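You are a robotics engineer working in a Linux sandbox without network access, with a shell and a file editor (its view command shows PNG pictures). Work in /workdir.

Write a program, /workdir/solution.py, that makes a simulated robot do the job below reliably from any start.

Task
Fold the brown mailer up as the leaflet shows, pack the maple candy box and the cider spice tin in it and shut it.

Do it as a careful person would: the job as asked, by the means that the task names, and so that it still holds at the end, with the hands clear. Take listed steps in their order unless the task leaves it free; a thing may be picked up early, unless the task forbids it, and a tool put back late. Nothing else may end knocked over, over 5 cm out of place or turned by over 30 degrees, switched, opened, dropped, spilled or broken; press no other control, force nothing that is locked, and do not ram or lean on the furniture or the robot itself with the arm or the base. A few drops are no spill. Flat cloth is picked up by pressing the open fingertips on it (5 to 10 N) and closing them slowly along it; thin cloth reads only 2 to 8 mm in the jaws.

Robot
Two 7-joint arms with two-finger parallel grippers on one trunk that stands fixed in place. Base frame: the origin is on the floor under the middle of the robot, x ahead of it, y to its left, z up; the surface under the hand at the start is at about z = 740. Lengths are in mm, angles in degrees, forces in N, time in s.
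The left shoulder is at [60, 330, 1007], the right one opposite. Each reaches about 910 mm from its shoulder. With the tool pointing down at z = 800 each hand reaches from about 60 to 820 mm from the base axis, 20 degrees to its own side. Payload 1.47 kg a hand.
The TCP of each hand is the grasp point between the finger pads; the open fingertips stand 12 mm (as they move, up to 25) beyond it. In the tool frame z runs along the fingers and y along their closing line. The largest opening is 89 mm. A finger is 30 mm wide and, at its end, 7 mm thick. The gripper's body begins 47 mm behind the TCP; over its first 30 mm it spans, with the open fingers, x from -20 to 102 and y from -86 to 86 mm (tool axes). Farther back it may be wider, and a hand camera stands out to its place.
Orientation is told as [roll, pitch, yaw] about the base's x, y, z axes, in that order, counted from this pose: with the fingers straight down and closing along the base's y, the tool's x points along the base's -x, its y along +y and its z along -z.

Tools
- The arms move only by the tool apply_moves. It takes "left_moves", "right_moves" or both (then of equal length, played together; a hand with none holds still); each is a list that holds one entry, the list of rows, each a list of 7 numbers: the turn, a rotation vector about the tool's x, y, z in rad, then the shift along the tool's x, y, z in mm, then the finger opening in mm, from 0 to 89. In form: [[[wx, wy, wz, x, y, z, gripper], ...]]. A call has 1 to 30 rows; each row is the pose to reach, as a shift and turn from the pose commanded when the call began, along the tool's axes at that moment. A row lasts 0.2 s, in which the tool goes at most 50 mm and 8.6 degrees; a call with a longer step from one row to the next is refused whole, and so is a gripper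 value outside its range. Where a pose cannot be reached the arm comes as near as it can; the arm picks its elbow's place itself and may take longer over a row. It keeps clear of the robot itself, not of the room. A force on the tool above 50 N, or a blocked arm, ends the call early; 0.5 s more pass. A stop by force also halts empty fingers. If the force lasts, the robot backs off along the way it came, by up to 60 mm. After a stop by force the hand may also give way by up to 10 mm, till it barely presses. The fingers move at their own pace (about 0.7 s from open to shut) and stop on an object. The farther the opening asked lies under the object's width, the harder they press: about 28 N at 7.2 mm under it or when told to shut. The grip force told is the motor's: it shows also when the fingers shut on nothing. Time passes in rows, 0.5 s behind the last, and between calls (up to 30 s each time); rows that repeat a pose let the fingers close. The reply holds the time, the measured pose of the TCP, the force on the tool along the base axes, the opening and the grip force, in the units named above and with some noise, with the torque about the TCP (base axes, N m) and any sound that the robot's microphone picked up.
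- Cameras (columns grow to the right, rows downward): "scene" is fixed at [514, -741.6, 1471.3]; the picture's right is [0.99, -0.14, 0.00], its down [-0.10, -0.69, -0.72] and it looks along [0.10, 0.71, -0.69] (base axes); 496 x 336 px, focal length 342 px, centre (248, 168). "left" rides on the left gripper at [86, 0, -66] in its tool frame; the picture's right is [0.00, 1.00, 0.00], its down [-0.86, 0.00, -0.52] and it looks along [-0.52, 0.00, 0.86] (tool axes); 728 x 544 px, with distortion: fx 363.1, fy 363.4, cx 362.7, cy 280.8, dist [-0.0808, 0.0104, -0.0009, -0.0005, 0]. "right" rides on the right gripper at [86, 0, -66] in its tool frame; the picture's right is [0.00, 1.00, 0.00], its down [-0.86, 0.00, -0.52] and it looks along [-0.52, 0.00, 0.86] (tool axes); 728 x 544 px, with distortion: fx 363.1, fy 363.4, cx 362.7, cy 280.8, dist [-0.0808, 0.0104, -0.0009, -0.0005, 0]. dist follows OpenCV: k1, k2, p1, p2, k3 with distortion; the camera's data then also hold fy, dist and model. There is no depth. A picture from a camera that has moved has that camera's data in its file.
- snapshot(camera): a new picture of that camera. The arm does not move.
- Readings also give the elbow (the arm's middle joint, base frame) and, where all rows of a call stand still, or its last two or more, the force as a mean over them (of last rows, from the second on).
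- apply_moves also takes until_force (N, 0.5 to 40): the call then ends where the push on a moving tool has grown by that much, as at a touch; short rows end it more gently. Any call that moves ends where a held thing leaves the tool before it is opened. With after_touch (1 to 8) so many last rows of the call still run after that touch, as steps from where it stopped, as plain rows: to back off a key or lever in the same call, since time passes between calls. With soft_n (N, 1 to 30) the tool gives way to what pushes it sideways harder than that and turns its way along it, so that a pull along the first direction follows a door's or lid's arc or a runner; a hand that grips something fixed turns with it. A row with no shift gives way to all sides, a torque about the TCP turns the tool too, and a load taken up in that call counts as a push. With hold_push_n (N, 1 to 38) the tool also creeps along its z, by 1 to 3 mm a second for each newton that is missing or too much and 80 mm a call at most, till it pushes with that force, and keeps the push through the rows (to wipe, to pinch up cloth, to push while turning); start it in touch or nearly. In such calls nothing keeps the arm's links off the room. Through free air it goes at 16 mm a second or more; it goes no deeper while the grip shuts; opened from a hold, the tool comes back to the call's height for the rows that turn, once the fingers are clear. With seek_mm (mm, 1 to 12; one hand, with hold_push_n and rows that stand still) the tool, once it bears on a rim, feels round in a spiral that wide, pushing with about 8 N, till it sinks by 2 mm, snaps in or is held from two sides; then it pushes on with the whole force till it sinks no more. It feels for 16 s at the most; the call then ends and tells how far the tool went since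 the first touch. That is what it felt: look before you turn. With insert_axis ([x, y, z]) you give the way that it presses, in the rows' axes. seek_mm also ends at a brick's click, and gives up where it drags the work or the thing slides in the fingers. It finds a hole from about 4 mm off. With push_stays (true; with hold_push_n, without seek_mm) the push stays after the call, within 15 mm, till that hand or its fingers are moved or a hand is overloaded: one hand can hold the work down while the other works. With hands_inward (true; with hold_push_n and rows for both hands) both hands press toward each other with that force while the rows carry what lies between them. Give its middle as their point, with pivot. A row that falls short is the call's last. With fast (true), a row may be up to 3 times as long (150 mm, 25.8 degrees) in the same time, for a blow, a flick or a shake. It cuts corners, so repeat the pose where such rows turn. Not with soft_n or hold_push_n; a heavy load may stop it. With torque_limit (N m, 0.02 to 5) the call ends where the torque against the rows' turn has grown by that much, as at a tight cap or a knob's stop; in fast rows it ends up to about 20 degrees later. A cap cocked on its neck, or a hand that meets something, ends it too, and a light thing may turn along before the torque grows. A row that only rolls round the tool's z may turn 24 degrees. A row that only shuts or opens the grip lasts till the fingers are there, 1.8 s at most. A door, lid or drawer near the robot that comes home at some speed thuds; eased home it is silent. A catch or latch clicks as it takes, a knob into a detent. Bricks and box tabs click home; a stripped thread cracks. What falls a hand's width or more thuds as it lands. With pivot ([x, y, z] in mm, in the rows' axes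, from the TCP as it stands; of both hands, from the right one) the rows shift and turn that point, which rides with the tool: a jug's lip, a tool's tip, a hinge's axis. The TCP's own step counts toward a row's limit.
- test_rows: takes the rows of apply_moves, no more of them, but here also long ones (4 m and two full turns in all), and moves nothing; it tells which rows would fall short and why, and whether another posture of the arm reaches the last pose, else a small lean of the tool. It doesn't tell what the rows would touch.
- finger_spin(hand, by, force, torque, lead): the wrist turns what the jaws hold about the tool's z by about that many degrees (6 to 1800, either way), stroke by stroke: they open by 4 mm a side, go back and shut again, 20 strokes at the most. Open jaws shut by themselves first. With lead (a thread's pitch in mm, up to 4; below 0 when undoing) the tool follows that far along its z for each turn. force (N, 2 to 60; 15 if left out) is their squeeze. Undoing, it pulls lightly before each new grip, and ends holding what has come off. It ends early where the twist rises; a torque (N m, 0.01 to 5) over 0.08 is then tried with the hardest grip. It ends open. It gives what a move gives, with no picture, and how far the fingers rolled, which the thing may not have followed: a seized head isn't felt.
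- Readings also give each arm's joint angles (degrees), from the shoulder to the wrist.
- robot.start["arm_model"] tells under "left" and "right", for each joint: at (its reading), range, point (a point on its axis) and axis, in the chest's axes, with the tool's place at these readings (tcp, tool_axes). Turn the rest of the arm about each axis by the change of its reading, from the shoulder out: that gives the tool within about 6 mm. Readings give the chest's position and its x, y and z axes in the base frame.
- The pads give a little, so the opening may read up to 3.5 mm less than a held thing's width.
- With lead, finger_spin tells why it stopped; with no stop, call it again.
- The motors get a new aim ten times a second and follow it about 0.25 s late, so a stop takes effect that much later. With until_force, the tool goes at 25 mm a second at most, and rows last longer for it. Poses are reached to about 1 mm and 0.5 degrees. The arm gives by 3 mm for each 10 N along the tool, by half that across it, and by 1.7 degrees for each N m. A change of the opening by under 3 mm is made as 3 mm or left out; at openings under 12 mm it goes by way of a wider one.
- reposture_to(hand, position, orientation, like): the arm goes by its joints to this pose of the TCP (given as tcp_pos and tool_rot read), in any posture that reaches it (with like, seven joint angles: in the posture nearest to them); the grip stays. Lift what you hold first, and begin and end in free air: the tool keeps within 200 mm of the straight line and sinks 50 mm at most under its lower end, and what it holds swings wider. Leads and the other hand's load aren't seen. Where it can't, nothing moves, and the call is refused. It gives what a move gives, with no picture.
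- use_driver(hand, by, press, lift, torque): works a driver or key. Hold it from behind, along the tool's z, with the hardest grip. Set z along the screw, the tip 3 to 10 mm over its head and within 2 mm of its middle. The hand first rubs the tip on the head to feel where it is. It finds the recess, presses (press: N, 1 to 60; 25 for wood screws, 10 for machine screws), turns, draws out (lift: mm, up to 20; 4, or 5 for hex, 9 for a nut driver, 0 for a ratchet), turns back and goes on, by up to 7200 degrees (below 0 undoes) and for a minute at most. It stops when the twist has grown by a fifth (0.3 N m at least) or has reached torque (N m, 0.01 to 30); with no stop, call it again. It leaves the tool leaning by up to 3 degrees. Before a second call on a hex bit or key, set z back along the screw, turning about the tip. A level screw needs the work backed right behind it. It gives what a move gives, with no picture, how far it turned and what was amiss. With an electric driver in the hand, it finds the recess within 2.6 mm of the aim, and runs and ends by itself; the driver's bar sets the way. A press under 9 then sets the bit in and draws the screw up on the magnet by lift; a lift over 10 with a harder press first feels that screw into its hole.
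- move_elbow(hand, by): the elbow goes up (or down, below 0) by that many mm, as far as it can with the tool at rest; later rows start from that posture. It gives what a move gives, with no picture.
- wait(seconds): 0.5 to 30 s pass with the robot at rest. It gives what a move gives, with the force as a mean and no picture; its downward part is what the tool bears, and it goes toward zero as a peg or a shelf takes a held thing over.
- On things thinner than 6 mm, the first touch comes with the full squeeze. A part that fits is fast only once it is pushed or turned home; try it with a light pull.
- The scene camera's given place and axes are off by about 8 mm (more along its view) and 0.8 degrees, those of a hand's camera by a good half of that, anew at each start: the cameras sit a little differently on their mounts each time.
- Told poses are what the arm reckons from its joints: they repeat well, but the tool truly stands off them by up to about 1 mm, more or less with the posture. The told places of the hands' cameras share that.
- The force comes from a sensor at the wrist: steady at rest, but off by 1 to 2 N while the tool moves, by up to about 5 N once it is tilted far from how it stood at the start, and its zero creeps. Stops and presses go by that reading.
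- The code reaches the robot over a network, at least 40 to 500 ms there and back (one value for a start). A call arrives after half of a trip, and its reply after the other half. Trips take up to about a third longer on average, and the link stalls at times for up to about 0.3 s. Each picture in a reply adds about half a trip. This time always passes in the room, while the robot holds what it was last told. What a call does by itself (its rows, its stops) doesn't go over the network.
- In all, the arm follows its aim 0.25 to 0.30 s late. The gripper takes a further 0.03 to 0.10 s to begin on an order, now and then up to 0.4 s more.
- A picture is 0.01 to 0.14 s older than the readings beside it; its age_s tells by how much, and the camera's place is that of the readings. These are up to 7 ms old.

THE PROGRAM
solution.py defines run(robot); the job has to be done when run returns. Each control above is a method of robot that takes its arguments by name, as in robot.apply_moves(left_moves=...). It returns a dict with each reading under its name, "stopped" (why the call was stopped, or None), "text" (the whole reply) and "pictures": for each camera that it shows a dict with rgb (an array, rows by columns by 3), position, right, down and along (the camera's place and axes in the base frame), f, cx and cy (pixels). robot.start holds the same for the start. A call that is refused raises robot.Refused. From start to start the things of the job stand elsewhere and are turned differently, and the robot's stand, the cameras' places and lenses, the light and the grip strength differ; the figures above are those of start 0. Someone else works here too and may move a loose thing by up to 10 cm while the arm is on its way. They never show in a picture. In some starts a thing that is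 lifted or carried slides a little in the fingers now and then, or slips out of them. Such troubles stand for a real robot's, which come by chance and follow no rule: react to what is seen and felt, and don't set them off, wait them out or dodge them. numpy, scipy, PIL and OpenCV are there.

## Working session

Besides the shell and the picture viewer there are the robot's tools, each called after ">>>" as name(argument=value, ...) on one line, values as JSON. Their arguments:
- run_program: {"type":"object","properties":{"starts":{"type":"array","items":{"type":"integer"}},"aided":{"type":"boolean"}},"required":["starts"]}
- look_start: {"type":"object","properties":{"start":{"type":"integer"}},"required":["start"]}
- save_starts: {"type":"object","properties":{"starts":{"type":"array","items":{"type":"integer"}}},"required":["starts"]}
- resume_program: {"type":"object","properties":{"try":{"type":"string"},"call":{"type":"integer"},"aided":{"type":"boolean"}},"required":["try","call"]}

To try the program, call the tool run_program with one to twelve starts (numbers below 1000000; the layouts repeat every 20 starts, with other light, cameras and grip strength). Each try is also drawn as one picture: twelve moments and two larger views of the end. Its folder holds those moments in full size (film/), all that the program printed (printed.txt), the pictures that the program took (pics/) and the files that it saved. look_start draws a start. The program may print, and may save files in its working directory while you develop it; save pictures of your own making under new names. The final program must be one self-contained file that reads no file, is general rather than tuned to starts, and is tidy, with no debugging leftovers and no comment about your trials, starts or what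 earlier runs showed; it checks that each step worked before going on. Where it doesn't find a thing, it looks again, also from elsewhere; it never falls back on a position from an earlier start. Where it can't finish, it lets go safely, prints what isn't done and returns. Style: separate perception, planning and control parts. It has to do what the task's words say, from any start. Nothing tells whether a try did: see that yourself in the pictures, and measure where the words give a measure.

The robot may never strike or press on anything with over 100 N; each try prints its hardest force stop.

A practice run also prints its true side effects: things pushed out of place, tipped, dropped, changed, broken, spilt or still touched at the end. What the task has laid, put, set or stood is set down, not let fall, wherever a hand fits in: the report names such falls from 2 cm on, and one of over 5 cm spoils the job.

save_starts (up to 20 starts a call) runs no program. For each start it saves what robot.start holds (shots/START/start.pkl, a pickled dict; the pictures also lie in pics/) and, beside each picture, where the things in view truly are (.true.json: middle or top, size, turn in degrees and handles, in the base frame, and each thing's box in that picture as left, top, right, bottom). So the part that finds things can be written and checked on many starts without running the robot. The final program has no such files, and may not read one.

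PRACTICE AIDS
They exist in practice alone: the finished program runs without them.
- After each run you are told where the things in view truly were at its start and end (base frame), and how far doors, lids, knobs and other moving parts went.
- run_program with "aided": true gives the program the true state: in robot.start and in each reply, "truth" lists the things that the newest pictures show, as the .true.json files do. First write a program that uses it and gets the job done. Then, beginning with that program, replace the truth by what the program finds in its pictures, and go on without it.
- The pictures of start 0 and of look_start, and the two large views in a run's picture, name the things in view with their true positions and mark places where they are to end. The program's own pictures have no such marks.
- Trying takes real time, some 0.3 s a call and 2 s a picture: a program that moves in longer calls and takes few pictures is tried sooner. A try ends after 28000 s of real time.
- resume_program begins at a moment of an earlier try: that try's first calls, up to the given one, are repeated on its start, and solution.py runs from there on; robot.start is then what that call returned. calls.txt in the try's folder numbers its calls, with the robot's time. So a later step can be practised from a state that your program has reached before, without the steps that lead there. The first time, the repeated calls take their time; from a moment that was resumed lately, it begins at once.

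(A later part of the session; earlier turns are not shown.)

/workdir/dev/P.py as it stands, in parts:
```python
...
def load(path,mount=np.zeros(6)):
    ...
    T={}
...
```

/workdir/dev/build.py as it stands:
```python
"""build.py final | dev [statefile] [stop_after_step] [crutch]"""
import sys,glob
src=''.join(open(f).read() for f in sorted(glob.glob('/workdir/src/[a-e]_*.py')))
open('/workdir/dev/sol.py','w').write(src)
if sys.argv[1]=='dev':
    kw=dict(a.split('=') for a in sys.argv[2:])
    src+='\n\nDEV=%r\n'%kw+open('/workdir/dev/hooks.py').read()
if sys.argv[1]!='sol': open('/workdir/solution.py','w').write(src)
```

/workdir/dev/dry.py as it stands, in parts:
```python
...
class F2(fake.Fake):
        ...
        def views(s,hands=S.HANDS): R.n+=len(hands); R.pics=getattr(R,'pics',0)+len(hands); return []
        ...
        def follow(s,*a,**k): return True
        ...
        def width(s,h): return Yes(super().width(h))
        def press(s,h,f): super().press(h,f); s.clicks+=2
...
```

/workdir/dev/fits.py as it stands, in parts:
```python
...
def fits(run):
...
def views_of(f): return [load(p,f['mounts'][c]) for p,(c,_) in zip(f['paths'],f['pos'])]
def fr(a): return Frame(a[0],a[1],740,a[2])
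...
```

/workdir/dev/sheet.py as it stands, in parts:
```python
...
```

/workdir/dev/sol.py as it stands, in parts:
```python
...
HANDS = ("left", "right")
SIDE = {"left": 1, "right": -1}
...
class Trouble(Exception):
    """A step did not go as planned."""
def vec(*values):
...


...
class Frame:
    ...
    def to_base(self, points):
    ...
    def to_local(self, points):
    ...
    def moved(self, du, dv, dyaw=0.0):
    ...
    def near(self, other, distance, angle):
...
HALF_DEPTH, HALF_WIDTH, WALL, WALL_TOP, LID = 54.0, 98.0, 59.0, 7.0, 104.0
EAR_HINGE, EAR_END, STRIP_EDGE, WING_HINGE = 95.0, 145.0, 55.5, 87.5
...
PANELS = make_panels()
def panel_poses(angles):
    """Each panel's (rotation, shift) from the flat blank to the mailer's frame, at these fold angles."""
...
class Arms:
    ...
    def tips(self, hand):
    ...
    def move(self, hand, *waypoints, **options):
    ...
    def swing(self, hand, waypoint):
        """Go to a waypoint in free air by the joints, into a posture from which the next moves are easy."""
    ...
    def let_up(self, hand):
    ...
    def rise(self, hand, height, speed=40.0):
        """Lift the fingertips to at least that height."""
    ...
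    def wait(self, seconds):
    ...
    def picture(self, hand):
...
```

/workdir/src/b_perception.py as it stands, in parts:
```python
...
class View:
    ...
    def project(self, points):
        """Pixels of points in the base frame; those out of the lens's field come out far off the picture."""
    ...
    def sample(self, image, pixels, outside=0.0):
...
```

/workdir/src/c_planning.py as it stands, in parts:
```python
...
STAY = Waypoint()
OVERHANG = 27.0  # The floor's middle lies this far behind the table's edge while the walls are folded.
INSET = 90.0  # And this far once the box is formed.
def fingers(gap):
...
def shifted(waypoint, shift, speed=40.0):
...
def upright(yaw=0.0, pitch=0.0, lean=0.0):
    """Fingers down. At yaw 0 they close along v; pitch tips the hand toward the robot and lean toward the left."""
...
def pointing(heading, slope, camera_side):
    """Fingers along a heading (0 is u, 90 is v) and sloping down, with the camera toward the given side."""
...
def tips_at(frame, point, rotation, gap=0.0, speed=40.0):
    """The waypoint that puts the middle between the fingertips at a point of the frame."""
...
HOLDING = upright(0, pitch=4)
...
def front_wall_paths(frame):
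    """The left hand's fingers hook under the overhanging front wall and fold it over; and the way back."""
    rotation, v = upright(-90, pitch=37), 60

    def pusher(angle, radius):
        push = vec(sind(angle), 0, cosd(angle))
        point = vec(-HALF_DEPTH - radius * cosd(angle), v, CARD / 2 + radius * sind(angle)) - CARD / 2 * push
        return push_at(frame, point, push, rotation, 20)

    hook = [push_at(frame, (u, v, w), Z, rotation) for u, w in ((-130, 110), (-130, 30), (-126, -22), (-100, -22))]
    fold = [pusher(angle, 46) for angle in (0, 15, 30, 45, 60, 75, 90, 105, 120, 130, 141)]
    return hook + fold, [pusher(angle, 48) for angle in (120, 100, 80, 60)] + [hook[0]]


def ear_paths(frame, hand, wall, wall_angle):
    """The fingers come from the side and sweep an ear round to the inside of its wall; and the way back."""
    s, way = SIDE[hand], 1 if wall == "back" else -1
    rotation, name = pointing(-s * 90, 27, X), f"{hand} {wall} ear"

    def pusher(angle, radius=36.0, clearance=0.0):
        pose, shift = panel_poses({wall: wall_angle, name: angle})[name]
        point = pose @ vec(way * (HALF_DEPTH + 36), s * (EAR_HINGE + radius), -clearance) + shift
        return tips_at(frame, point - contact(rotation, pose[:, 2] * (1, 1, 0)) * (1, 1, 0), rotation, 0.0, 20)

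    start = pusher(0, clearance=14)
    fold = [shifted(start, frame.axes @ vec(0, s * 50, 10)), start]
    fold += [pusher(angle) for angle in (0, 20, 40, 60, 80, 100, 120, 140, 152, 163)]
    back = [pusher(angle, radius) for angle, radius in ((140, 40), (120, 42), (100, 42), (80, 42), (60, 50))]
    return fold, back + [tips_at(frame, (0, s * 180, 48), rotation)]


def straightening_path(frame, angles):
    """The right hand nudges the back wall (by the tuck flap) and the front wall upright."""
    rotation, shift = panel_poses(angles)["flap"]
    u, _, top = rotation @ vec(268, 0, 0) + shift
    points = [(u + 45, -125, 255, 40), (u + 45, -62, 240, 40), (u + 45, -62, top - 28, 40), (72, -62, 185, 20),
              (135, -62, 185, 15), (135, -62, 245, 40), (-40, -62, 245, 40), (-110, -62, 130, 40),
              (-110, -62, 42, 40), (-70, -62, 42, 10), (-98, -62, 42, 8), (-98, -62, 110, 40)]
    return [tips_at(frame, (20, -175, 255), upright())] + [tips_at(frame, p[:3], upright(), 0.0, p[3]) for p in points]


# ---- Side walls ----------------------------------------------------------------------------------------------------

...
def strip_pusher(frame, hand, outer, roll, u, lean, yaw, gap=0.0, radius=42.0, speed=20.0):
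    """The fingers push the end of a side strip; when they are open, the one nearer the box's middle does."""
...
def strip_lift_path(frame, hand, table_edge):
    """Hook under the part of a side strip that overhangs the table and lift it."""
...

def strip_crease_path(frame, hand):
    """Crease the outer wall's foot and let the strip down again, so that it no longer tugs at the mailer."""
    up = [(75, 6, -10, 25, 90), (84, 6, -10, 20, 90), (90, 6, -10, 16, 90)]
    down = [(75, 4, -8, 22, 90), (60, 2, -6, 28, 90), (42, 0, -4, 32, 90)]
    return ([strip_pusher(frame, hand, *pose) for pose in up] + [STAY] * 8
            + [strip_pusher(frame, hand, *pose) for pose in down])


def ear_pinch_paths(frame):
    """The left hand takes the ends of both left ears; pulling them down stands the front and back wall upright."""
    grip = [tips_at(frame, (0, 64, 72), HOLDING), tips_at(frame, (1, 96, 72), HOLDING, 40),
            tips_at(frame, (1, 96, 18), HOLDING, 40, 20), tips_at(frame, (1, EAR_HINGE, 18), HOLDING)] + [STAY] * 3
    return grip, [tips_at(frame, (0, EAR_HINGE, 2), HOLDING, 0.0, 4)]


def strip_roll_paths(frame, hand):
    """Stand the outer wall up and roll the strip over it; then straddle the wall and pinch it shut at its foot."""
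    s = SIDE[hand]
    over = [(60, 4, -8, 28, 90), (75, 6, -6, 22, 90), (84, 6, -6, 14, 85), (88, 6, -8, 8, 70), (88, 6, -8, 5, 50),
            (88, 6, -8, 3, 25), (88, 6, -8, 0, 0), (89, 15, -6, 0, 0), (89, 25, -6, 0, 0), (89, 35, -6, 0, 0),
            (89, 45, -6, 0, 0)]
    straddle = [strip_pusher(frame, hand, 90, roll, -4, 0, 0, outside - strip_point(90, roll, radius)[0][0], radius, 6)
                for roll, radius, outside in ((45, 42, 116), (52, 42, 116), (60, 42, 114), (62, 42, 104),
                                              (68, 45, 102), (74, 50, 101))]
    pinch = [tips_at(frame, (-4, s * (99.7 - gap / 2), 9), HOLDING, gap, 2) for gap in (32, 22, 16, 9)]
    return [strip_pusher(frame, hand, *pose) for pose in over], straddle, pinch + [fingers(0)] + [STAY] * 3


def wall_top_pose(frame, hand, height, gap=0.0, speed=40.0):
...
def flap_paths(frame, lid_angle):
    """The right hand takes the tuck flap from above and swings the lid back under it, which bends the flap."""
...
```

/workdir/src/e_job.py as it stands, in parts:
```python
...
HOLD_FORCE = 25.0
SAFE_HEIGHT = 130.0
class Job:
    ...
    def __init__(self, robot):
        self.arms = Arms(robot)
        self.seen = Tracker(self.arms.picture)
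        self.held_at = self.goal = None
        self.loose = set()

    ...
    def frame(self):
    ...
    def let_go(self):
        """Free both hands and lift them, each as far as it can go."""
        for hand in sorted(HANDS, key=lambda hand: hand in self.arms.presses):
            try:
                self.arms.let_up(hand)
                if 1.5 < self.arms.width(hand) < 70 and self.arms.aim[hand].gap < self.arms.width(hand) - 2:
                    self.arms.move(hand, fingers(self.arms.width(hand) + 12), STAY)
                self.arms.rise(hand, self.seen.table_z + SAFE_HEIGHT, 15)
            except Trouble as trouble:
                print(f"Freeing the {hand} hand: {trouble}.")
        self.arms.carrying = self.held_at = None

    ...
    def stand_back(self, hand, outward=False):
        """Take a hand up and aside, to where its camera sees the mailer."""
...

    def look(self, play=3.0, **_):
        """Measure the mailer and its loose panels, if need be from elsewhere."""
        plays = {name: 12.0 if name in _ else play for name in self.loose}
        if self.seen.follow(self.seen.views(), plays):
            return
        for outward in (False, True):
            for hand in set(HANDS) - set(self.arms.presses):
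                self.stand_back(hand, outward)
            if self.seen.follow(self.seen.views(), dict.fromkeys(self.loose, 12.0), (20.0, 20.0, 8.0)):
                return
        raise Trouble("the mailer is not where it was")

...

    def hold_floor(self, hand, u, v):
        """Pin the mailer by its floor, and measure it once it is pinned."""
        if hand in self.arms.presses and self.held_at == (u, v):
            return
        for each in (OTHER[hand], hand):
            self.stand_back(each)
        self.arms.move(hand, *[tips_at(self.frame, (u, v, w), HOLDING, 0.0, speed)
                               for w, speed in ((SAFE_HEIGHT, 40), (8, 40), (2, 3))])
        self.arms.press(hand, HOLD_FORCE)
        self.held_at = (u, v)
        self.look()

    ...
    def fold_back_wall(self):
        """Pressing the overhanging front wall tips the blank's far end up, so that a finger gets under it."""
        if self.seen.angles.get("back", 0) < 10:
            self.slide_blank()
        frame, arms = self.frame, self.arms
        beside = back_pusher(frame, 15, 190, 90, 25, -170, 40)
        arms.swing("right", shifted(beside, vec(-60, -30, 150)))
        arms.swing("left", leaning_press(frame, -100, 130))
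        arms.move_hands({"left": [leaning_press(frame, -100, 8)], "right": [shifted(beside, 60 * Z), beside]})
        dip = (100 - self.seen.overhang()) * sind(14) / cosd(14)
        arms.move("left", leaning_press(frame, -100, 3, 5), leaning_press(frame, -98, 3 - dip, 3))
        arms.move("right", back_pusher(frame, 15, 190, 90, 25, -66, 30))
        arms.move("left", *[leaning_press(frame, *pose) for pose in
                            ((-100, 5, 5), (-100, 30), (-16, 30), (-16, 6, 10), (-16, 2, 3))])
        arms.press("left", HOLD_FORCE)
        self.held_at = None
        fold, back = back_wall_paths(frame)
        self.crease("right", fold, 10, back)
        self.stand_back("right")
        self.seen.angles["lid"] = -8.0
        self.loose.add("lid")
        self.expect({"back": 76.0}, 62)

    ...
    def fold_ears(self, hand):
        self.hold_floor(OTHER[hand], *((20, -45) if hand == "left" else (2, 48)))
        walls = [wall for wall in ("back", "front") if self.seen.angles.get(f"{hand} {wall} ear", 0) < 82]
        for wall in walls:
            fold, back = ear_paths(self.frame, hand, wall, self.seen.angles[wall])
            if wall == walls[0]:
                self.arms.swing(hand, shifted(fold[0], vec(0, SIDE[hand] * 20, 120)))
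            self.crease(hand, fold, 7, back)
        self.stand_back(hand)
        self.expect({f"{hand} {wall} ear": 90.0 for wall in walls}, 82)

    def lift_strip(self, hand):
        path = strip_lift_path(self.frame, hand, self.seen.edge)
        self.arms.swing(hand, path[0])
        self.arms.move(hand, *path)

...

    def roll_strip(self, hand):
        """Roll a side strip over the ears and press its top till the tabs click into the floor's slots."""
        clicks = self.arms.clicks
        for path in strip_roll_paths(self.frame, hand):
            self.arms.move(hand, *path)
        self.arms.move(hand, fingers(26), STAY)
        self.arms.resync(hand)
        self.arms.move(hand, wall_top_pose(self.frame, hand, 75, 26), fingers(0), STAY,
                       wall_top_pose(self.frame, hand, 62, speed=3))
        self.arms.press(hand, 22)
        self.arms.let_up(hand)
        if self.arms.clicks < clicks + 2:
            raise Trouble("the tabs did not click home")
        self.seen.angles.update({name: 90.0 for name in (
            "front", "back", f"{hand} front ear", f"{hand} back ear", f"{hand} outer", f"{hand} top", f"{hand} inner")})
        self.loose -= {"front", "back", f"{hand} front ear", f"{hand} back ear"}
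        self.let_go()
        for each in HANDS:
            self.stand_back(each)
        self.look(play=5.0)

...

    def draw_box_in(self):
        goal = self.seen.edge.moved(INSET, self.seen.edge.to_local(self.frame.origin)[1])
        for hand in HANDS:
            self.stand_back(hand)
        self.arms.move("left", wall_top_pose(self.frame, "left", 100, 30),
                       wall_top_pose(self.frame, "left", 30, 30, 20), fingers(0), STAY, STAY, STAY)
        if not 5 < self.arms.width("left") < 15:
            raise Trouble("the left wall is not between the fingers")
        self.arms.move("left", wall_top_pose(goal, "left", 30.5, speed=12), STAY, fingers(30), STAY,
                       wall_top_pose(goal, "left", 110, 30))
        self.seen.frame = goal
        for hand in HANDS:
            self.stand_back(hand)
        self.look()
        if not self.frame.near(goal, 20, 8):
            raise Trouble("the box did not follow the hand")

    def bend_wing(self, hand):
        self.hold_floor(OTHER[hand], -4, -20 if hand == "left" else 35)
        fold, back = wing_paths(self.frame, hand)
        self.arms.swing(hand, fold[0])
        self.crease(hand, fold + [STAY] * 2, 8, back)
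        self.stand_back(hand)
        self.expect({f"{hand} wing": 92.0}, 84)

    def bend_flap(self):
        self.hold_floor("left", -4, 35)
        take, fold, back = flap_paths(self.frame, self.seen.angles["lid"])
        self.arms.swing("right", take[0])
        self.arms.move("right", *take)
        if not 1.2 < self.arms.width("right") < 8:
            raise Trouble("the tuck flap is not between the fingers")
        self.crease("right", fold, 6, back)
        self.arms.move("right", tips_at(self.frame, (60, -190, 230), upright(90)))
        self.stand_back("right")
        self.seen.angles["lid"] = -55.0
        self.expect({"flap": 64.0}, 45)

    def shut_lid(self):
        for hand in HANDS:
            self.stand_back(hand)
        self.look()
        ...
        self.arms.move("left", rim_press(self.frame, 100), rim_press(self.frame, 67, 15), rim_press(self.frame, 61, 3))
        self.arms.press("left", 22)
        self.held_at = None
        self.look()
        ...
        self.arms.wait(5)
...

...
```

View /workdir/runs/034_start0/film.png

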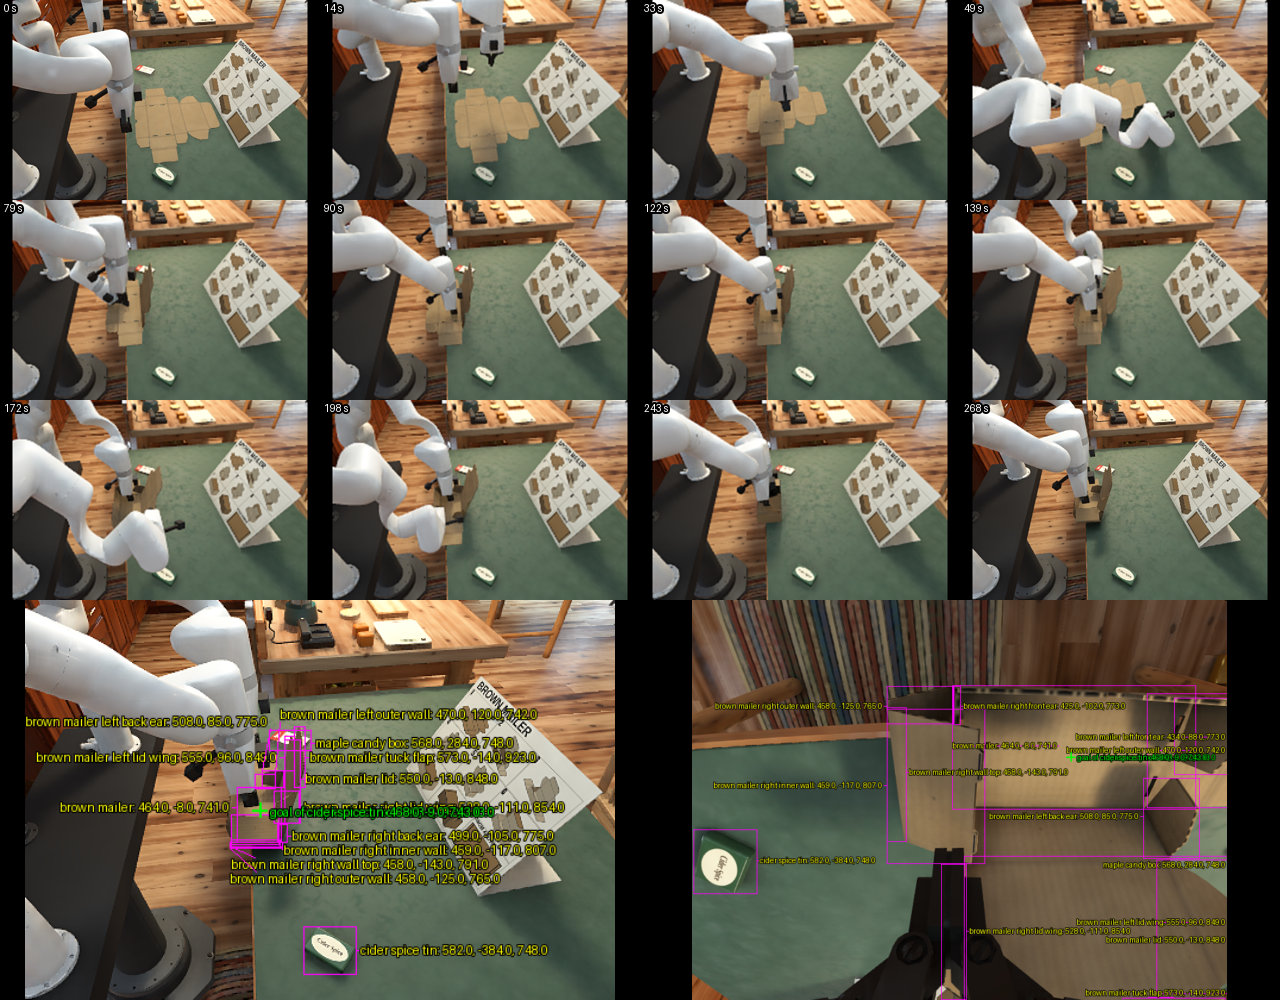

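```bash
cd /workdir
python3 - <<'E'
def sub(f,a,b):
    s=open(f).read(); assert a in s,(f,a); open(f,'w').write(s.replace(a,b))
def between(f,a,b,new):
    s=open(f).read(); i=s.index(a); j=s.index(b,i); open(f,'w').write(s[:i]+new+s[j:])
P='/workdir/src/c_planning.py'; J='/workdir/src/e_job.py'
sub(P,'''    rotation, name = pointing(-s * 90, 27, X), f"{hand} {wall} ear"

    def pusher(angle, radius=36.0, clearance=0.0):
        pose, shift = panel_poses({wall: wall_angle, name: angle})[name]
        point = pose @ vec(way * (HALF_DEPTH + 36), s''','''    rotation, name = pointing(-s * (90 + 3 * way), 27, X), f"{hand} {wall} ear"

    def pusher(angle, radius=31.0, clearance=0.0):
        pose, shift = panel_poses({wall: wall_angle, name: angle})[name]
        point = pose @ vec(way * (HALF_DEPTH + 31), s''')
sub(P,"((140, 40), (120, 42), (100, 42), (80, 42), (60, 50))]","((140, 34), (120, 36), (100, 38), (80, 42), (60, 50))]")
sub(P,"(0, 15, 30, 45, 60, 75, 90, 105, 120, 130, 141)]","(0, 15, 30, 45, 60, 75, 90, 105, 120, 130, 137)]")
between(P,"def straightening_path","# ---- Side walls",'''def straightening_path(frame, angles, front):
    """The right hand nudges the back wall upright by the tuck flap, and the front wall too if that is asked."""
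    rotation, shift = panel_poses(angles)["flap"]
    u, _, top = rotation @ vec(268, 0, 0) + shift
    points = [(20, -175, 255, 40), (u + 45, -125, 255, 40), (u + 45, -62, 240, 40), (u + 45, -62, top - 28, 40),
              (72, -62, 185, 20), (135, -62, 185, 15), (135, -62, 245, 40), (-40, -90, 245, 40)]
    if front:
        points += [(-110, -62, 130, 40), (-110, -62, 42, 40), (-70, -62, 42, 10), (-98, -62, 42, 8)]
    return [tips_at(frame, point[:3], upright(), 0.0, point[3]) for point in points]


''')
between(P,"def strip_crease_path","def strip_roll_paths",'''def strip_crease_path(frame, hand):
    """Crease the outer wall's foot and leave the strip, which then stands half up."""
    up = [(75, 6, -10, 25, 90), (84, 6, -10, 20, 90), (90, 6, -10, 16, 90)]
    down = [(75, 4, -8, 22, 90), (60, 2, -6, 28, 90), (42, 0, -4, 32, 90), (28, 0, -4, 32, 90)]
    path = [strip_pusher(frame, hand, *pose) for pose in up] + [STAY] * 8
    path += [strip_pusher(frame, hand, *pose) for pose in down]
    return path + [shifted(path[-1], frame.axes @ vec(0, SIDE[hand] * 35, 25))]


def strip_return_path(frame, hand):
    """Get under a strip that stands half up."""
    under = strip_pusher(frame, hand, 25, 0, -4, 32, 90)
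    return [shifted(under, frame.axes @ vec(0, SIDE[hand] * 35, w)) for w in (90, 15)] + [under]


def ear_grip_path(frame, wall_angle):
    """The left hand takes the ends of both left ears; pulling them down stands the front and back wall upright."""
    height = 10 + 0.85 * (90 - wall_angle)
    return [tips_at(frame, (0, 64, 76), HOLDING), tips_at(frame, (1, 96, 76), HOLDING, 40),
            tips_at(frame, (1, 96, height), HOLDING, 40, 20), ear_pull_pose(frame, height)] + [STAY] * 3


def ear_pull_pose(frame, height):
    return tips_at(frame, (0, EAR_HINGE, height), HOLDING, 0.0, 4)


''')
between(J,"    def look(self","    def hold_floor",'''    def look(self, play=3.0, fresh=()):
        """Measure the mailer and its loose panels, if need be from elsewhere. Fresh ones were just folded."""
        if self.seen.follow(self.seen.views(), {name: 12.0 if name in fresh else play for name in self.loose}):
            return
        for outward in (False, True):
            for hand in HANDS:
                if hand != self.holder:
                    self.stand_back(hand, outward)
            if self.seen.follow(self.seen.views(), dict.fromkeys(self.loose, 12.0), (20.0, 20.0, 8.0)):
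                return
        raise Trouble("the mailer is not where it was")

    def expect(self, angles, least):
        """Check that panels which were just folded stand at their least angle or more."""
        self.seen.angles.update(angles)
        self.loose.update(angles)
        self.look(5.0, angles)
        for name in angles:
            if self.seen.angles[name] < least:
                raise Trouble(f"the {name} stands at only {self.seen.angles[name]:.0f} degrees")

''')
sub(J,"self.held_at = self.goal = None","self.holder = self.goal = None")
sub(J,"self.arms.carrying = self.held_at = None","self.arms.carrying = self.holder = None")
sub(J,'''        self.arms.let_up(hand)
        self.arms.rise(hand, self.seen.table_z + SAFE_HEIGHT)
        self.arms.swing(hand, look_pose''','''        if hand == self.holder:
            self.holder = None
        self.arms.let_up(hand)
        self.arms.rise(hand, self.seen.table_z + SAFE_HEIGHT)
        self.arms.swing(hand, look_pose''')
sub(J,'''        if hand in self.arms.presses and self.held_at == (u, v):
            return''','''        if hand == self.holder:
            return''')
sub(J,"        self.held_at = (u, v)\n","        self.holder = hand\n")
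sub(J,'''        arms.press("left", HOLD_FORCE)
        self.held_at = None
''','''        arms.press("left", HOLD_FORCE)
        self.holder = "left"
''')
sub(J,'''        self.seen.angles["lid"] = -8.0
        self.loose.add("lid")
        self.expect({"back": 76.0}, 62)''','''        self.expect({"back": 74.0}, 62)''')
sub(J,'''        self.arms.press("left", 22)
        self.held_at = None''','''        self.arms.press("left", 22)
        self.holder = "left"''')
sub(J,'''        walls = [wall for wall''','''        if hand == "right" and self.seen.angles["back"] < 68:
            self.straighten_walls(front=False)
        walls = [wall for wall''')
between(J,"    def lift_strip","    def roll_strip",'''    def straighten_walls(self, front):
        path = straightening_path(self.frame, self.seen.angles, front)
        self.arms.swing("right", path[0])
        self.arms.move("right", *path)
        self.stand_back("right")
        self.expect({"back": 74.0, "front": 78.0} if front else {"back": 74.0}, 62)

    def lift_strip(self, hand):
        path = strip_lift_path(self.frame, hand, self.seen.edge)
        self.arms.swing(hand, path[0])
        self.arms.move(hand, *path)

    def clamp_ears(self):
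        """Hold the front and back wall upright: pull the left ears down onto the floor, then ease them a little."""
        self.arms.let_up("left")
        self.arms.move("left", *ear_grip_path(self.frame, min(self.seen.angles["front"], self.seen.angles["back"])))
        if not 1.5 < self.arms.width("left") < 12:
            raise Trouble("the left ears are not between the fingers")
        self.arms.move("left", ear_pull_pose(self.frame, -6), STAY)
        self.arms.move("left", ear_pull_pose(self.frame, self.arms.tips("left")[2] - self.seen.table_z + 2.5), STAY)
        self.expect({"front": 88.0, "back": 88.0}, 82)

    def lock_right_wall(self):
        self.hold_floor("left", 2, 48)
        self.straighten_walls(front=True)
        self.lift_strip("right")
        self.arms.move("right", *strip_crease_path(self.frame, "right"))
        self.stand_back("right")
        self.expect({"right outer": 44.0}, 30)
        self.clamp_ears()
        path = strip_return_path(self.frame, "right")
        self.arms.swing("right", path[0])
        self.arms.move("right", *path)
        self.roll_strip("right")

    def lock_left_wall(self):
        if self.seen.edge.to_local(self.frame.to_base((0, 215, 0)))[0] > OVERHANG + 3:
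            self.move_box("right", self.seen.edge.moved(OVERHANG, self.seen.edge.to_local(self.frame.origin)[1], 1.5))
        self.hold_floor("right", 0, -48)
        self.lift_strip("left")
        self.roll_strip("left")

''')
sub(J,'''        for path in strip_roll_paths(self.frame, hand):
            self.arms.move(hand, *path)
''','''        over, straddle, pinch = strip_roll_paths(self.frame, hand)
        self.arms.move(hand, *over)
        self.arms.move(hand, *straddle[:2])
        self.arms.wait(5)
        self.arms.move(hand, *straddle[2:])
        self.arms.move(hand, *pinch)
''')
sub(J,'''self.loose -= {"front", "back", f"{hand} front ear", f"{hand} back ear"}''','''self.loose -= {"front", "back", f"{hand} front ear", f"{hand} back ear", f"{hand} outer"}''')
between(J,"    def draw_box_in","    def bend_wing",'''    def move_box(self, hand, goal):
        """Slide the box by one of its locked side walls."""
        for each in HANDS:
            self.stand_back(each)
        self.arms.move(hand, wall_top_pose(self.frame, hand, 100, 30), wall_top_pose(self.frame, hand, 30, 30, 20),
                       fingers(0), STAY, STAY, STAY)
        if not 5 < self.arms.width(hand) < 15:
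            raise Trouble(f"the {hand} wall is not between the fingers")
        self.arms.move(hand, wall_top_pose(goal, hand, 30.5, speed=12), STAY, fingers(30), STAY,
                       wall_top_pose(goal, hand, 110, 30))
        self.seen.frame = goal
        for each in HANDS:
            self.stand_back(each)
        self.look()
        if not self.frame.near(goal, 12, 5):
            raise Trouble("the box did not follow the hand")

    def draw_box_in(self):
        self.move_box("left", self.seen.edge.moved(INSET, self.seen.edge.to_local(self.frame.origin)[1]))

''')
sub(J,'''        self.seen.angles["lid"] = -55.0
''','''        self.seen.angles["lid"] = -55.0
        self.loose.add("lid")
''')
sub(J,'flap_paths(self.frame, self.seen.angles["lid"])','flap_paths(self.frame, self.seen.angles.get("lid", 0.0))')
E
python3 dev/dry.py 0,2 | grep -v -e "table 10 " -e "table 9 " -e "hands 1[5-8]" -e "swing 1[5-9]"
cat > /tmp/pre.py <<'E'
job.holder='right'; job.loose.discard('lid'); job.seen.angles['lid']=0.0
E
python3 dev/build.py dev crutch=1 tries=1 state=/workdir/runs/034_start0/states.pkl step=5 pre=/tmp/pre.py; sed -n 58,64p runs/034_start0/calls.txt
```

```text
start 0 goal [467. -10.] t=511 calls=249 pics=60
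start 2 goal [417. -10.] t=509 calls=249 pics=60
   fold up the front wall: plate 27 #44 left body
58 154.6 s apply_moves
59 155.8 s apply_moves
60 158.7 s reposture_to
61 158.7 s snapshot
62 158.9 s snapshot
63 160.8 s apply_moves
64 162.1 s apply_moves
```

```bash
cd /workdir; echo "_D['n']=60" >> /tmp/pre.py
```

```text
(no output)
```

>>> resume_program(try="034_start0", call=60, aided=true)

```text
start 0: the program ran to its end; ended at 501 s after 187 calls; force stops 0; side effects: none; picture: runs/035_start0/film.png
truly, at the start (base frame, mm): brown mailer middle [600.0, -109.0, 741.0], turned -91.0 degrees; maple candy box middle [568.0, 284.0, 748.0], turned -34.0 degrees; brown mailer inside top [604.0, -109.0, 743.0], turned -91.0 degrees; cider spice tin middle [582.0, -384.0, 748.0], turned -41.0 degrees; brown mailer right front ear middle [516.0, -226.0, 741.0], turned to -0.0 degrees (shut 90.0, open 0.0); brown mailer right inner wall middle [597.0, -302.0, 741.0], turned to 0.0 degrees (shut 90.0, open 0.0); brown mailer right wall top middle [597.0, -270.0, 741.0], turned to 0.0 degrees (shut 90.0, open 0.0); brown mailer right outer wall middle [598.0, -237.0, 741.0], turned to -0.0 degrees (shut 90.0, open 0.0); brown mailer front wall middle [517.0, -108.0, 741.0], turned to 0.0 degrees (shut 90.0, open 0.0); brown mailer right back ear middle [680.0, -229.0, 741.0], turned to 0.0 degrees (shut 90.0, open 0.0); brown mailer back wall middle [684.0, -111.0, 741.0], turned to -0.0 degrees (shut 90.0, open 0.0); brown mailer left front ear middle [520.0, 11.0, 741.0], turned to -0.0 degrees (shut 90.0, open 0.0); brown mailer right lid wing middle [764.0, -221.0, 741.0], turned to 0.0 degrees (shut 90.0, open 0.0); brown mailer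 left inner wall middle [604.0, 84.0, 741.0], turned to 0.0 degrees (shut 90.0, open 0.0); brown mailer left wall top middle [603.0, 52.0, 741.0], turned to 0.0 degrees (shut 90.0, open 0.0); brown mailer left outer wall middle [603.0, 19.0, 741.0], turned to -0.0 degrees (shut 90.0, open 0.0)
truly, at the end (base frame, mm): brown mailer middle [529.0, -9.0, 741.0], turned -91.0 degrees; maple candy box middle [568.0, 284.0, 748.0], turned -34.0 degrees; brown mailer inside top [533.0, -9.0, 743.0], turned -91.0 degrees; cider spice tin middle [582.0, -384.0, 748.0], turned -41.0 degrees; brown mailer right lid wing middle [612.0, -95.0, 849.0], turned to 97.5 degrees (shut 90.0, open 0.0); brown mailer right wall top middle [527.0, -104.0, 801.0], turned to 88.6 degrees (shut 90.0, open 0.0); brown mailer right outer wall middle [527.0, -108.0, 771.0], turned to 89.5 degrees (shut 90.0, open 0.0); brown mailer right front ear middle [497.0, -104.0, 769.0], turned to 89.5 degrees (shut 90.0, open 0.0); brown mailer left lid wing middle [615.0, 77.0, 849.0], turned to 89.4 degrees (shut 90.0, open 0.0); brown mailer left wall top middle [531.0, 86.0, 801.0], turned to 86.1 degrees (shut 90.0, open 0.0); brown mailer tuck flap middle [664.0, -11.0, 887.0], turned to 63.9 degrees (shut 90.0, open 0.0); brown mailer left outer wall middle [531.0, 89.0, 771.0], turned to 89.5 degrees (shut 90.0, open 0.0); brown mailer left back ear middle [561.0, 86.0, 769.0], turned to 89.5 degrees (shut 90.0, open 0.0); brown mailer lid middle [625.0, -11.0, 831.0], turned to -55.3 degrees (shut 90.0, open 0.0); brown mailer left inner wall middle [531.0, 82.0, 772.0], turned to 93.2 degrees (shut 90.0, open 0.0); brown mailer front wall middle [475.0, -8.0, 771.0], turned to 90.5 degrees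 (shut 90.0, open 0.0)
truly, parts that move: brown mailer right front ear turns from 90 (shut) to 0 (open) degrees: -0 at the start, -2.8 to 167.8 on the way, 89.5 at the end; brown mailer right inner wall turns from 90 (shut) to 0 (open) degrees: 0 at the start, 0 to 109.6 on the way, 90.7 at the end; brown mailer right wall top turns from 90 (shut) to 0 (open) degrees: 0 at the start, 0 to 98.5 on the way, 88.6 at the end; brown mailer right outer wall turns from 90 (shut) to 0 (open) degrees: -0 at the start, -0 to 90.2 on the way, 89.5 at the end; brown mailer front wall turns from 90 (shut) to 0 (open) degrees: 0 at the start, -1.1 to 135.9 on the way, 90.5 at the end; brown mailer right back ear turns from 90 (shut) to 0 (open) degrees: 0 at the start, 0 to 153.4 on the way, 89.5 at the end; brown mailer back wall turns from 90 (shut) to 0 (open) degrees: -0 at the start, -0.4 to 129.4 on the way, 90.5 at the end; brown mailer left front ear turns from 90 (shut) to 0 (open) degrees: -0 at the start, -2.8 to 155.1 on the way, 89.5 at the end
5 fold in the right ears @60 t0
  68 fit q0.77 [468.4 -11.4  -4. ] e[ 0.4 -0.4 -0.5]
  73 fit q0.75 [468.3 -11.4  -3.9] e[ 0.3 -0.4 -0.4] BW76/74
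  84 fit q0.82 [470.1 -10.7  -2.5] e[ 0.  -0.8 -0.3] BW66/62 RFE98/99 RBE91/90
6 lock the right wall @84 t215
  91 fit q0.79 [470.6 -10.7  -2.5] e[ 0.6 -0.7 -0.3] BW76/74 FW80/81
  98 fit q0.76 [470.5 -10.8  -2.5] e[ 0.5 -0.8 -0.6] RO45
  104 fit q0.75 [468.3 -10.6  -2.6] e[ 0.4 -0.1 -0.1] BW91/91 FW94/92
  123 fit q0.88 [468.1 -10.8  -2.6] e[ 0.4 -0.7 -0.6]
7 lock the left wall @123 t294
  133 fit q0.88 [470.  -10.8   0.7] e[ 0.3 -0.8 -0.3]
  139 fit q0.81 [469.9  -9.3   0.7] e[-0.   0.7 -0.1]
  157 fit q0.85 [469.2 -10.6   0.6] e[ 0.2 -0.3 -0.4]
8 draw the box onto the table @157 t354
  167 fit q0.84 [531.8 -11.1  -0.6] e[ 0.1 -0.1 -0.6]
9 bend the lid's left wing @167 t368
  173 fit q0.80 [531.6 -10.1  -0.6] e[-0.2  0.5 -0.2]
  182 fit q0.82 [531.5 -10.3  -0.6] e[-0.3  0.3 -0.2] LW102
10 bend the lid's right wing @182 t400
  190 fit q0.77 [532.1 -11.7  -1.5] e[ 1.1 -1.5 -0.3] LW102/90 CRUTCH
  199 fit q0.78 [531.9 -10.8  -1.3] e[ 0.9 -0.8 -0.1] RW102
11 bend the tuck flap @199 t434
  208 fit q0.81 [531.7 -11.4  -1.4] e[ 0.7 -1.4 -0.3] LID-50/-56 TF67 CRUTCH
12 pack the maple candy box @208 t465
  214 fit q0.88 [529.1  -9.3  -1.3] e[ 0.1 -0.3 -0.3]
  218 maple [ 0.7  0.7 -0.1]
  220 maple [ 0.7  0.8 -0.6]
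  222 maple None
  226 maple [ 0.7  0.7 -0.5]
  228 maple [ 0.9  0.5 -0.2]
  230 maple None
  234 maple [ 0.9  0.4 -0.7]
  236 maple [ 0.6  0.6 -0.3]
  238 maple None
  242 maple [ 1.2  0.7 -0.8]
  244 maple [ 0.8  0.6 -0.3]
  246 maple None
Trying to pack the maple candy box: the maple candy box did not come between the fingers.
FAILED at 12 pack the maple candy box 246
```

```bash
cd /workdir; cut -c1-200 runs/035_start0/log.txt | sed -n '/^99 /,/^118 /p;/^14[0-9] /p;/^15[0-3] /p' | sed 's/LFE[0-9]* //;s/LBE[0-9]* //'; python3 dev/sheet.py last 3 0.6 -3:
```

```text
99 apply l[-0.2 50.3 10.2] F[ 0.2 -0.6 -0.4] w0.0  FW81 BW74 LID1 RFE99 RBE90
100 apply l[ 0.4 95.3 22.6] F[0.1 0.1 0. ] w3.2  FW80 BW74 LID1 RT1 RI1
101 apply l[ 1.6 94.5  5.9] F[-6.6  3.8 21.3] w3.2  FW93 BW91 RI1
102 apply l[-0.  94.7  8.6] F[ 0.4 -0.7 -0.1] w2.8  FW92 BW91 RI1
  104 fit q0.75 [468.3 -10.6  -2.6] e[ 0.4 -0.1 -0.1] BW91/91 FW94/92
105 repos r[  -3.7 -240.7  121.6] F[-0.1 -0.1  0.2] w0.0  FW92 BW91 RT1 RI1
106 apply r[  -4.5 -204.6   30.9] F[-0.3  0.1  0.1] w0.0  FW92 BW91 RFE99 RO44 RT1 RI1
107 apply r[ -6.8 -50.3  68.6] F[-0.2 -1.   2.2] w0.0  FW92 RFE99 RBE90 RO90 RT69 RI19
108 apply r[ -4.8 -82.8  56.8] F[-0.4 -0.1  1.2] w64.4  RFE99 RBE90 RO85 RT85 RI20
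109 wait l[ 2.  95.3  8.5] F[ 0.6 -0.1 -0.2] w3.2 r[ -4.8 -82.5  57.1] F[-0.2  0.2  1.2] w64.4  RFE99 RBE90 RO85 RT86 RI18
110 apply r[ -5.2 -81.7  19.9] F[0.1 0.9 1.5] w38.0  FW91 RFE95 RBE90 RO90 RT98 RI47
111 apply r[ -4.3 -94.2   9.5] F[-0.5 -0.9  3.4] w9.2  RFE90 RBE90 RO90 RT70 RI110
112 apply r[ -5.7 -95.1   8.3] F[0.  0.3 0.1] w26.4  RFE90 RBE90 RO90 RT78 RI101
113 apply r[ -3.4 -93.8  64.4] F[-1.6 -0.3  5.9] w0.0 ['heard: click, click'] RFE90 RBE90 RO90 RT81 RI98
114 apply r[ -3.6 -94.   63.6] F[ 1.3  0.8 18.5] w0.0  RFE90 RBE90 RO90 RT88 RI91
115 apply r[ -5.  -95.5  72.4] F[-0.3  0.2  0. ] w0.0  RFE90 RBE90 RO90 RT89 RI91
116 apply l[ 1.9 94.9  8.6] F[ 0.3 -0.5  0.1] w14.8  RFE90 RBE90 RO90 RT89 RI91
117 apply l[  2.1  95.2 130.5] F[ 0.1 -1.   0. ] w14.8  FW91 RFE90 RBE90 RO90 RT89 RI91
118 apply r[ -5.8 -95.7 130. ] F[-0.1  0.1  0. ] w0.0  RFE90 RBE90 RO90 RT89 RI91
140 repos l[-40.  243.7 111. ] F[-0.4 -0.1  0. ] w0.0  FW91 BW90 RFE90 RBE90 RO90 RT88 RI91
141 apply l[-12.2 157.6  90.2] F[0.  0.1 0. ] w0.0  FW91 BW90 LO59 LT7 LI6 RFE90 RBE90 RO90 RT88 RI91
142 apply l[-7.9 51.8 68.4] F[0.7 1.1 1.7] w0.0  FW91 BW90 LO90 LT74 LI12 RFE90 RBE90 RO90 RT88 RI91
143 apply l[-4.7 82.6 59.2] F[-0.1 -0.9  4.6] w65.6  FW91 BW90 LO75 LT85 LI25 RFE90 RBE90 RO90 RT89 RI91
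144 wait l[-4.7 83.  58.6] F[ 0.  -0.7  3.7] w65.2 r[ -0.2 -49.2   4.5] F[-0.6 -0.5 25.2] w0.0  FW91 BW90 LO75 LT84 LI27 RFE90 RBE90 RO90 RT89 RI91
145 apply l[-5.2 81.6 20. ] F[ 0.7 -0.9  1.1] w37.2  FW91 BW90 LO88 LT91 LI58 RFE90 RBE90 RO90 RT89 RI91
146 apply l[-4.4 94.4  9.3] F[ 1.1 -3.9  1.7] w9.2  FW91 BW90 LO90 LT73 LI107 RFE90 RBE90 RO90 RT89 RI91
147 apply l[-5.  94.7  7.9] F[ 0.1 -0.6  0.1] w26.4  FW91 BW90 LO90 LT76 LI104 RFE90 RBE90 RO90 RT89 RI91
148 apply l[-4.1 94.4 64.7] F[-0.8 -1.1  4.7] w0.0 ['heard: click, click'] FW91 LO90 LT81 LI98 RFE90 RBE90 RO90 RT89 RI91
149 apply l[-4.1 94.3 64.1] F[ 0.4 -0.9 20.1] w0.0  FW91 LO90 LT87 LI93 RFE90 RBE90 RO90 RT89 RI91
150 apply l[-5.7 95.5 72. ] F[-0.1 -0.5 -0.2] w0.0  FW91 BW90 LO90 LT87 LI92 RFE90 RBE90 RO90 RT89 RI91
151 apply l[ -5.5  96.5 131.2] F[ 0.6 -0.1  0.4] w0.0  FW91 BW90 LT87 RFE90 RBE90 RO90 RT89 RI91
152 apply r[ -2.3 -50.6  11.4] F[-0.2  0.1  0.2] w0.0  FW91 BW90 LT87 RFE90 RBE90 RO90 RT89 RI91
153 apply r[ -2.5 -50.8 130.1] F[-0.3 -0.1 -0.1] w0.0  LO90 LT87 LI92 RO90 RT89 RI91
/workdir/runs/035_start0 3 (1308, 326)
```

View /workdir/pics/a.png

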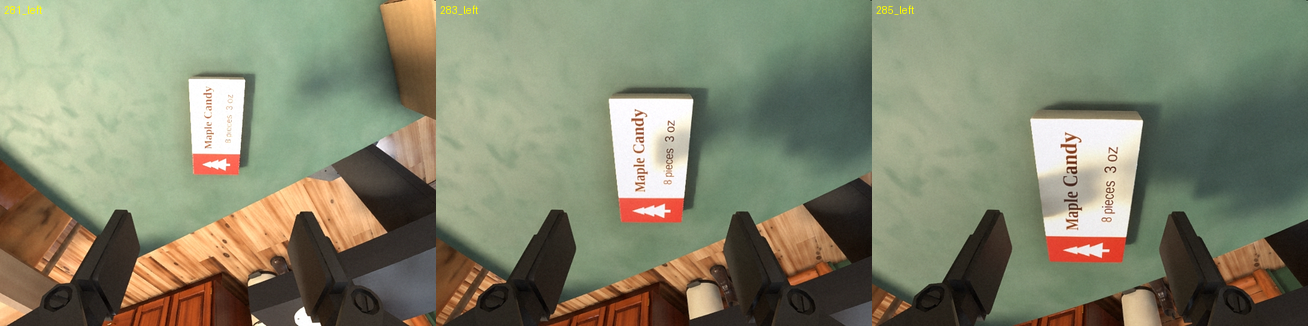

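```bash
cd /workdir; cat > /tmp/m.py <<'E'
import sys; sys.path.insert(0,'/workdir/dev')
from P import *
v=load('/workdir/runs/035_start0/pics/285_left.png')
print([ (k,v.rgb[y,x].round().tolist(),bool(v.white[y,x])) for k,(x,y) in dict(lit=(320,230),shade=(295,330),shade2=(410,280),table=(150,250),tshade=(600,250)).items()])
E
python3 /tmp/m.py; cd dev; python3 fits.py 035 190,208 t
```

```text
[('lit', [245.0, 239.0, 240.0], True), ('shade', [161.0, 157.0, 145.0], False), ('shade2', [223.0, 213.0, 187.0], True), ('table', [146.0, 158.0, 131.0], False), ('tshade', [68.0, 85.0, 78.0], False)]
```

View /workdir/pics/a.png

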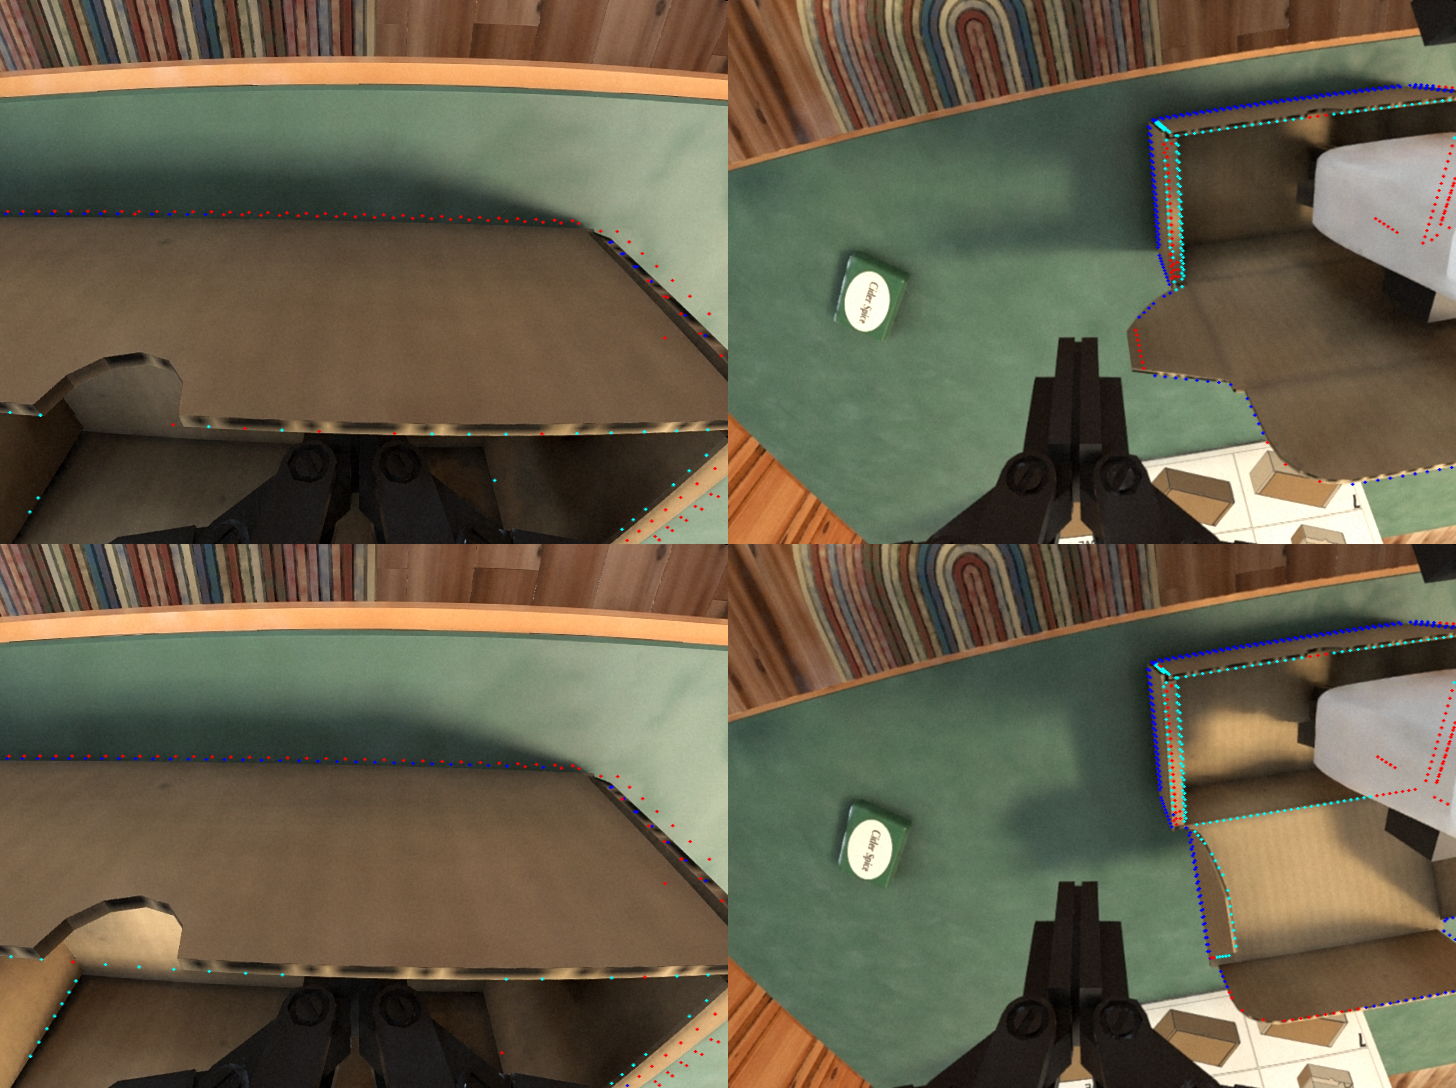

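```bash
cd /workdir/dev; cat > /tmp/o.py <<'E'
import sys; sys.path.insert(0,'/workdir/dev')
from fits import *
f=[f for f in fits('034') if f['n']==21][0]; F=fr(f['fit'][0]); ims=[]
for v,s in zip(views_of(f),(1,-1)):
    sc=6; U,V=np.meshgrid(np.arange(45,280,1/sc),np.arange(55,155,1/sc))
    P=F.to_base(np.stack([U,s*V,np.full(U.shape,3.)],-1)); im=np.clip(v.sample(np.asarray(v.picture['rgb'],np.float32),v.project(P)),0,255).astype(np.uint8)[:,:,::-1].copy()
    for u in range(50,280,10): cv2.line(im,(int((u-45)*sc),0),(int((u-45)*sc),im.shape[0]),(90,90,90),1); cv2.putText(im,str(u),(int((u-45)*sc),12),0,.4,(255,255,255))
    for w in range(60,155,10): cv2.line(im,(0,int((w-55)*sc)),(im.shape[1],int((w-55)*sc)),(90,90,90),1); cv2.putText(im,str(w),(0,int((w-55)*sc)),0,.4,(255,255,255))
    for n in ('left wing','flap','left back ear'): cv2.polylines(im,[((PANELS[n].outline-(45,55))*sc).round().astype(np.int32)],True,(0,0,255),1)
    ims.append(im)
cv2.imwrite('/workdir/pics/a.png',np.vstack(ims))
E
python3 /tmp/o.py
```

```text
(no output)
```

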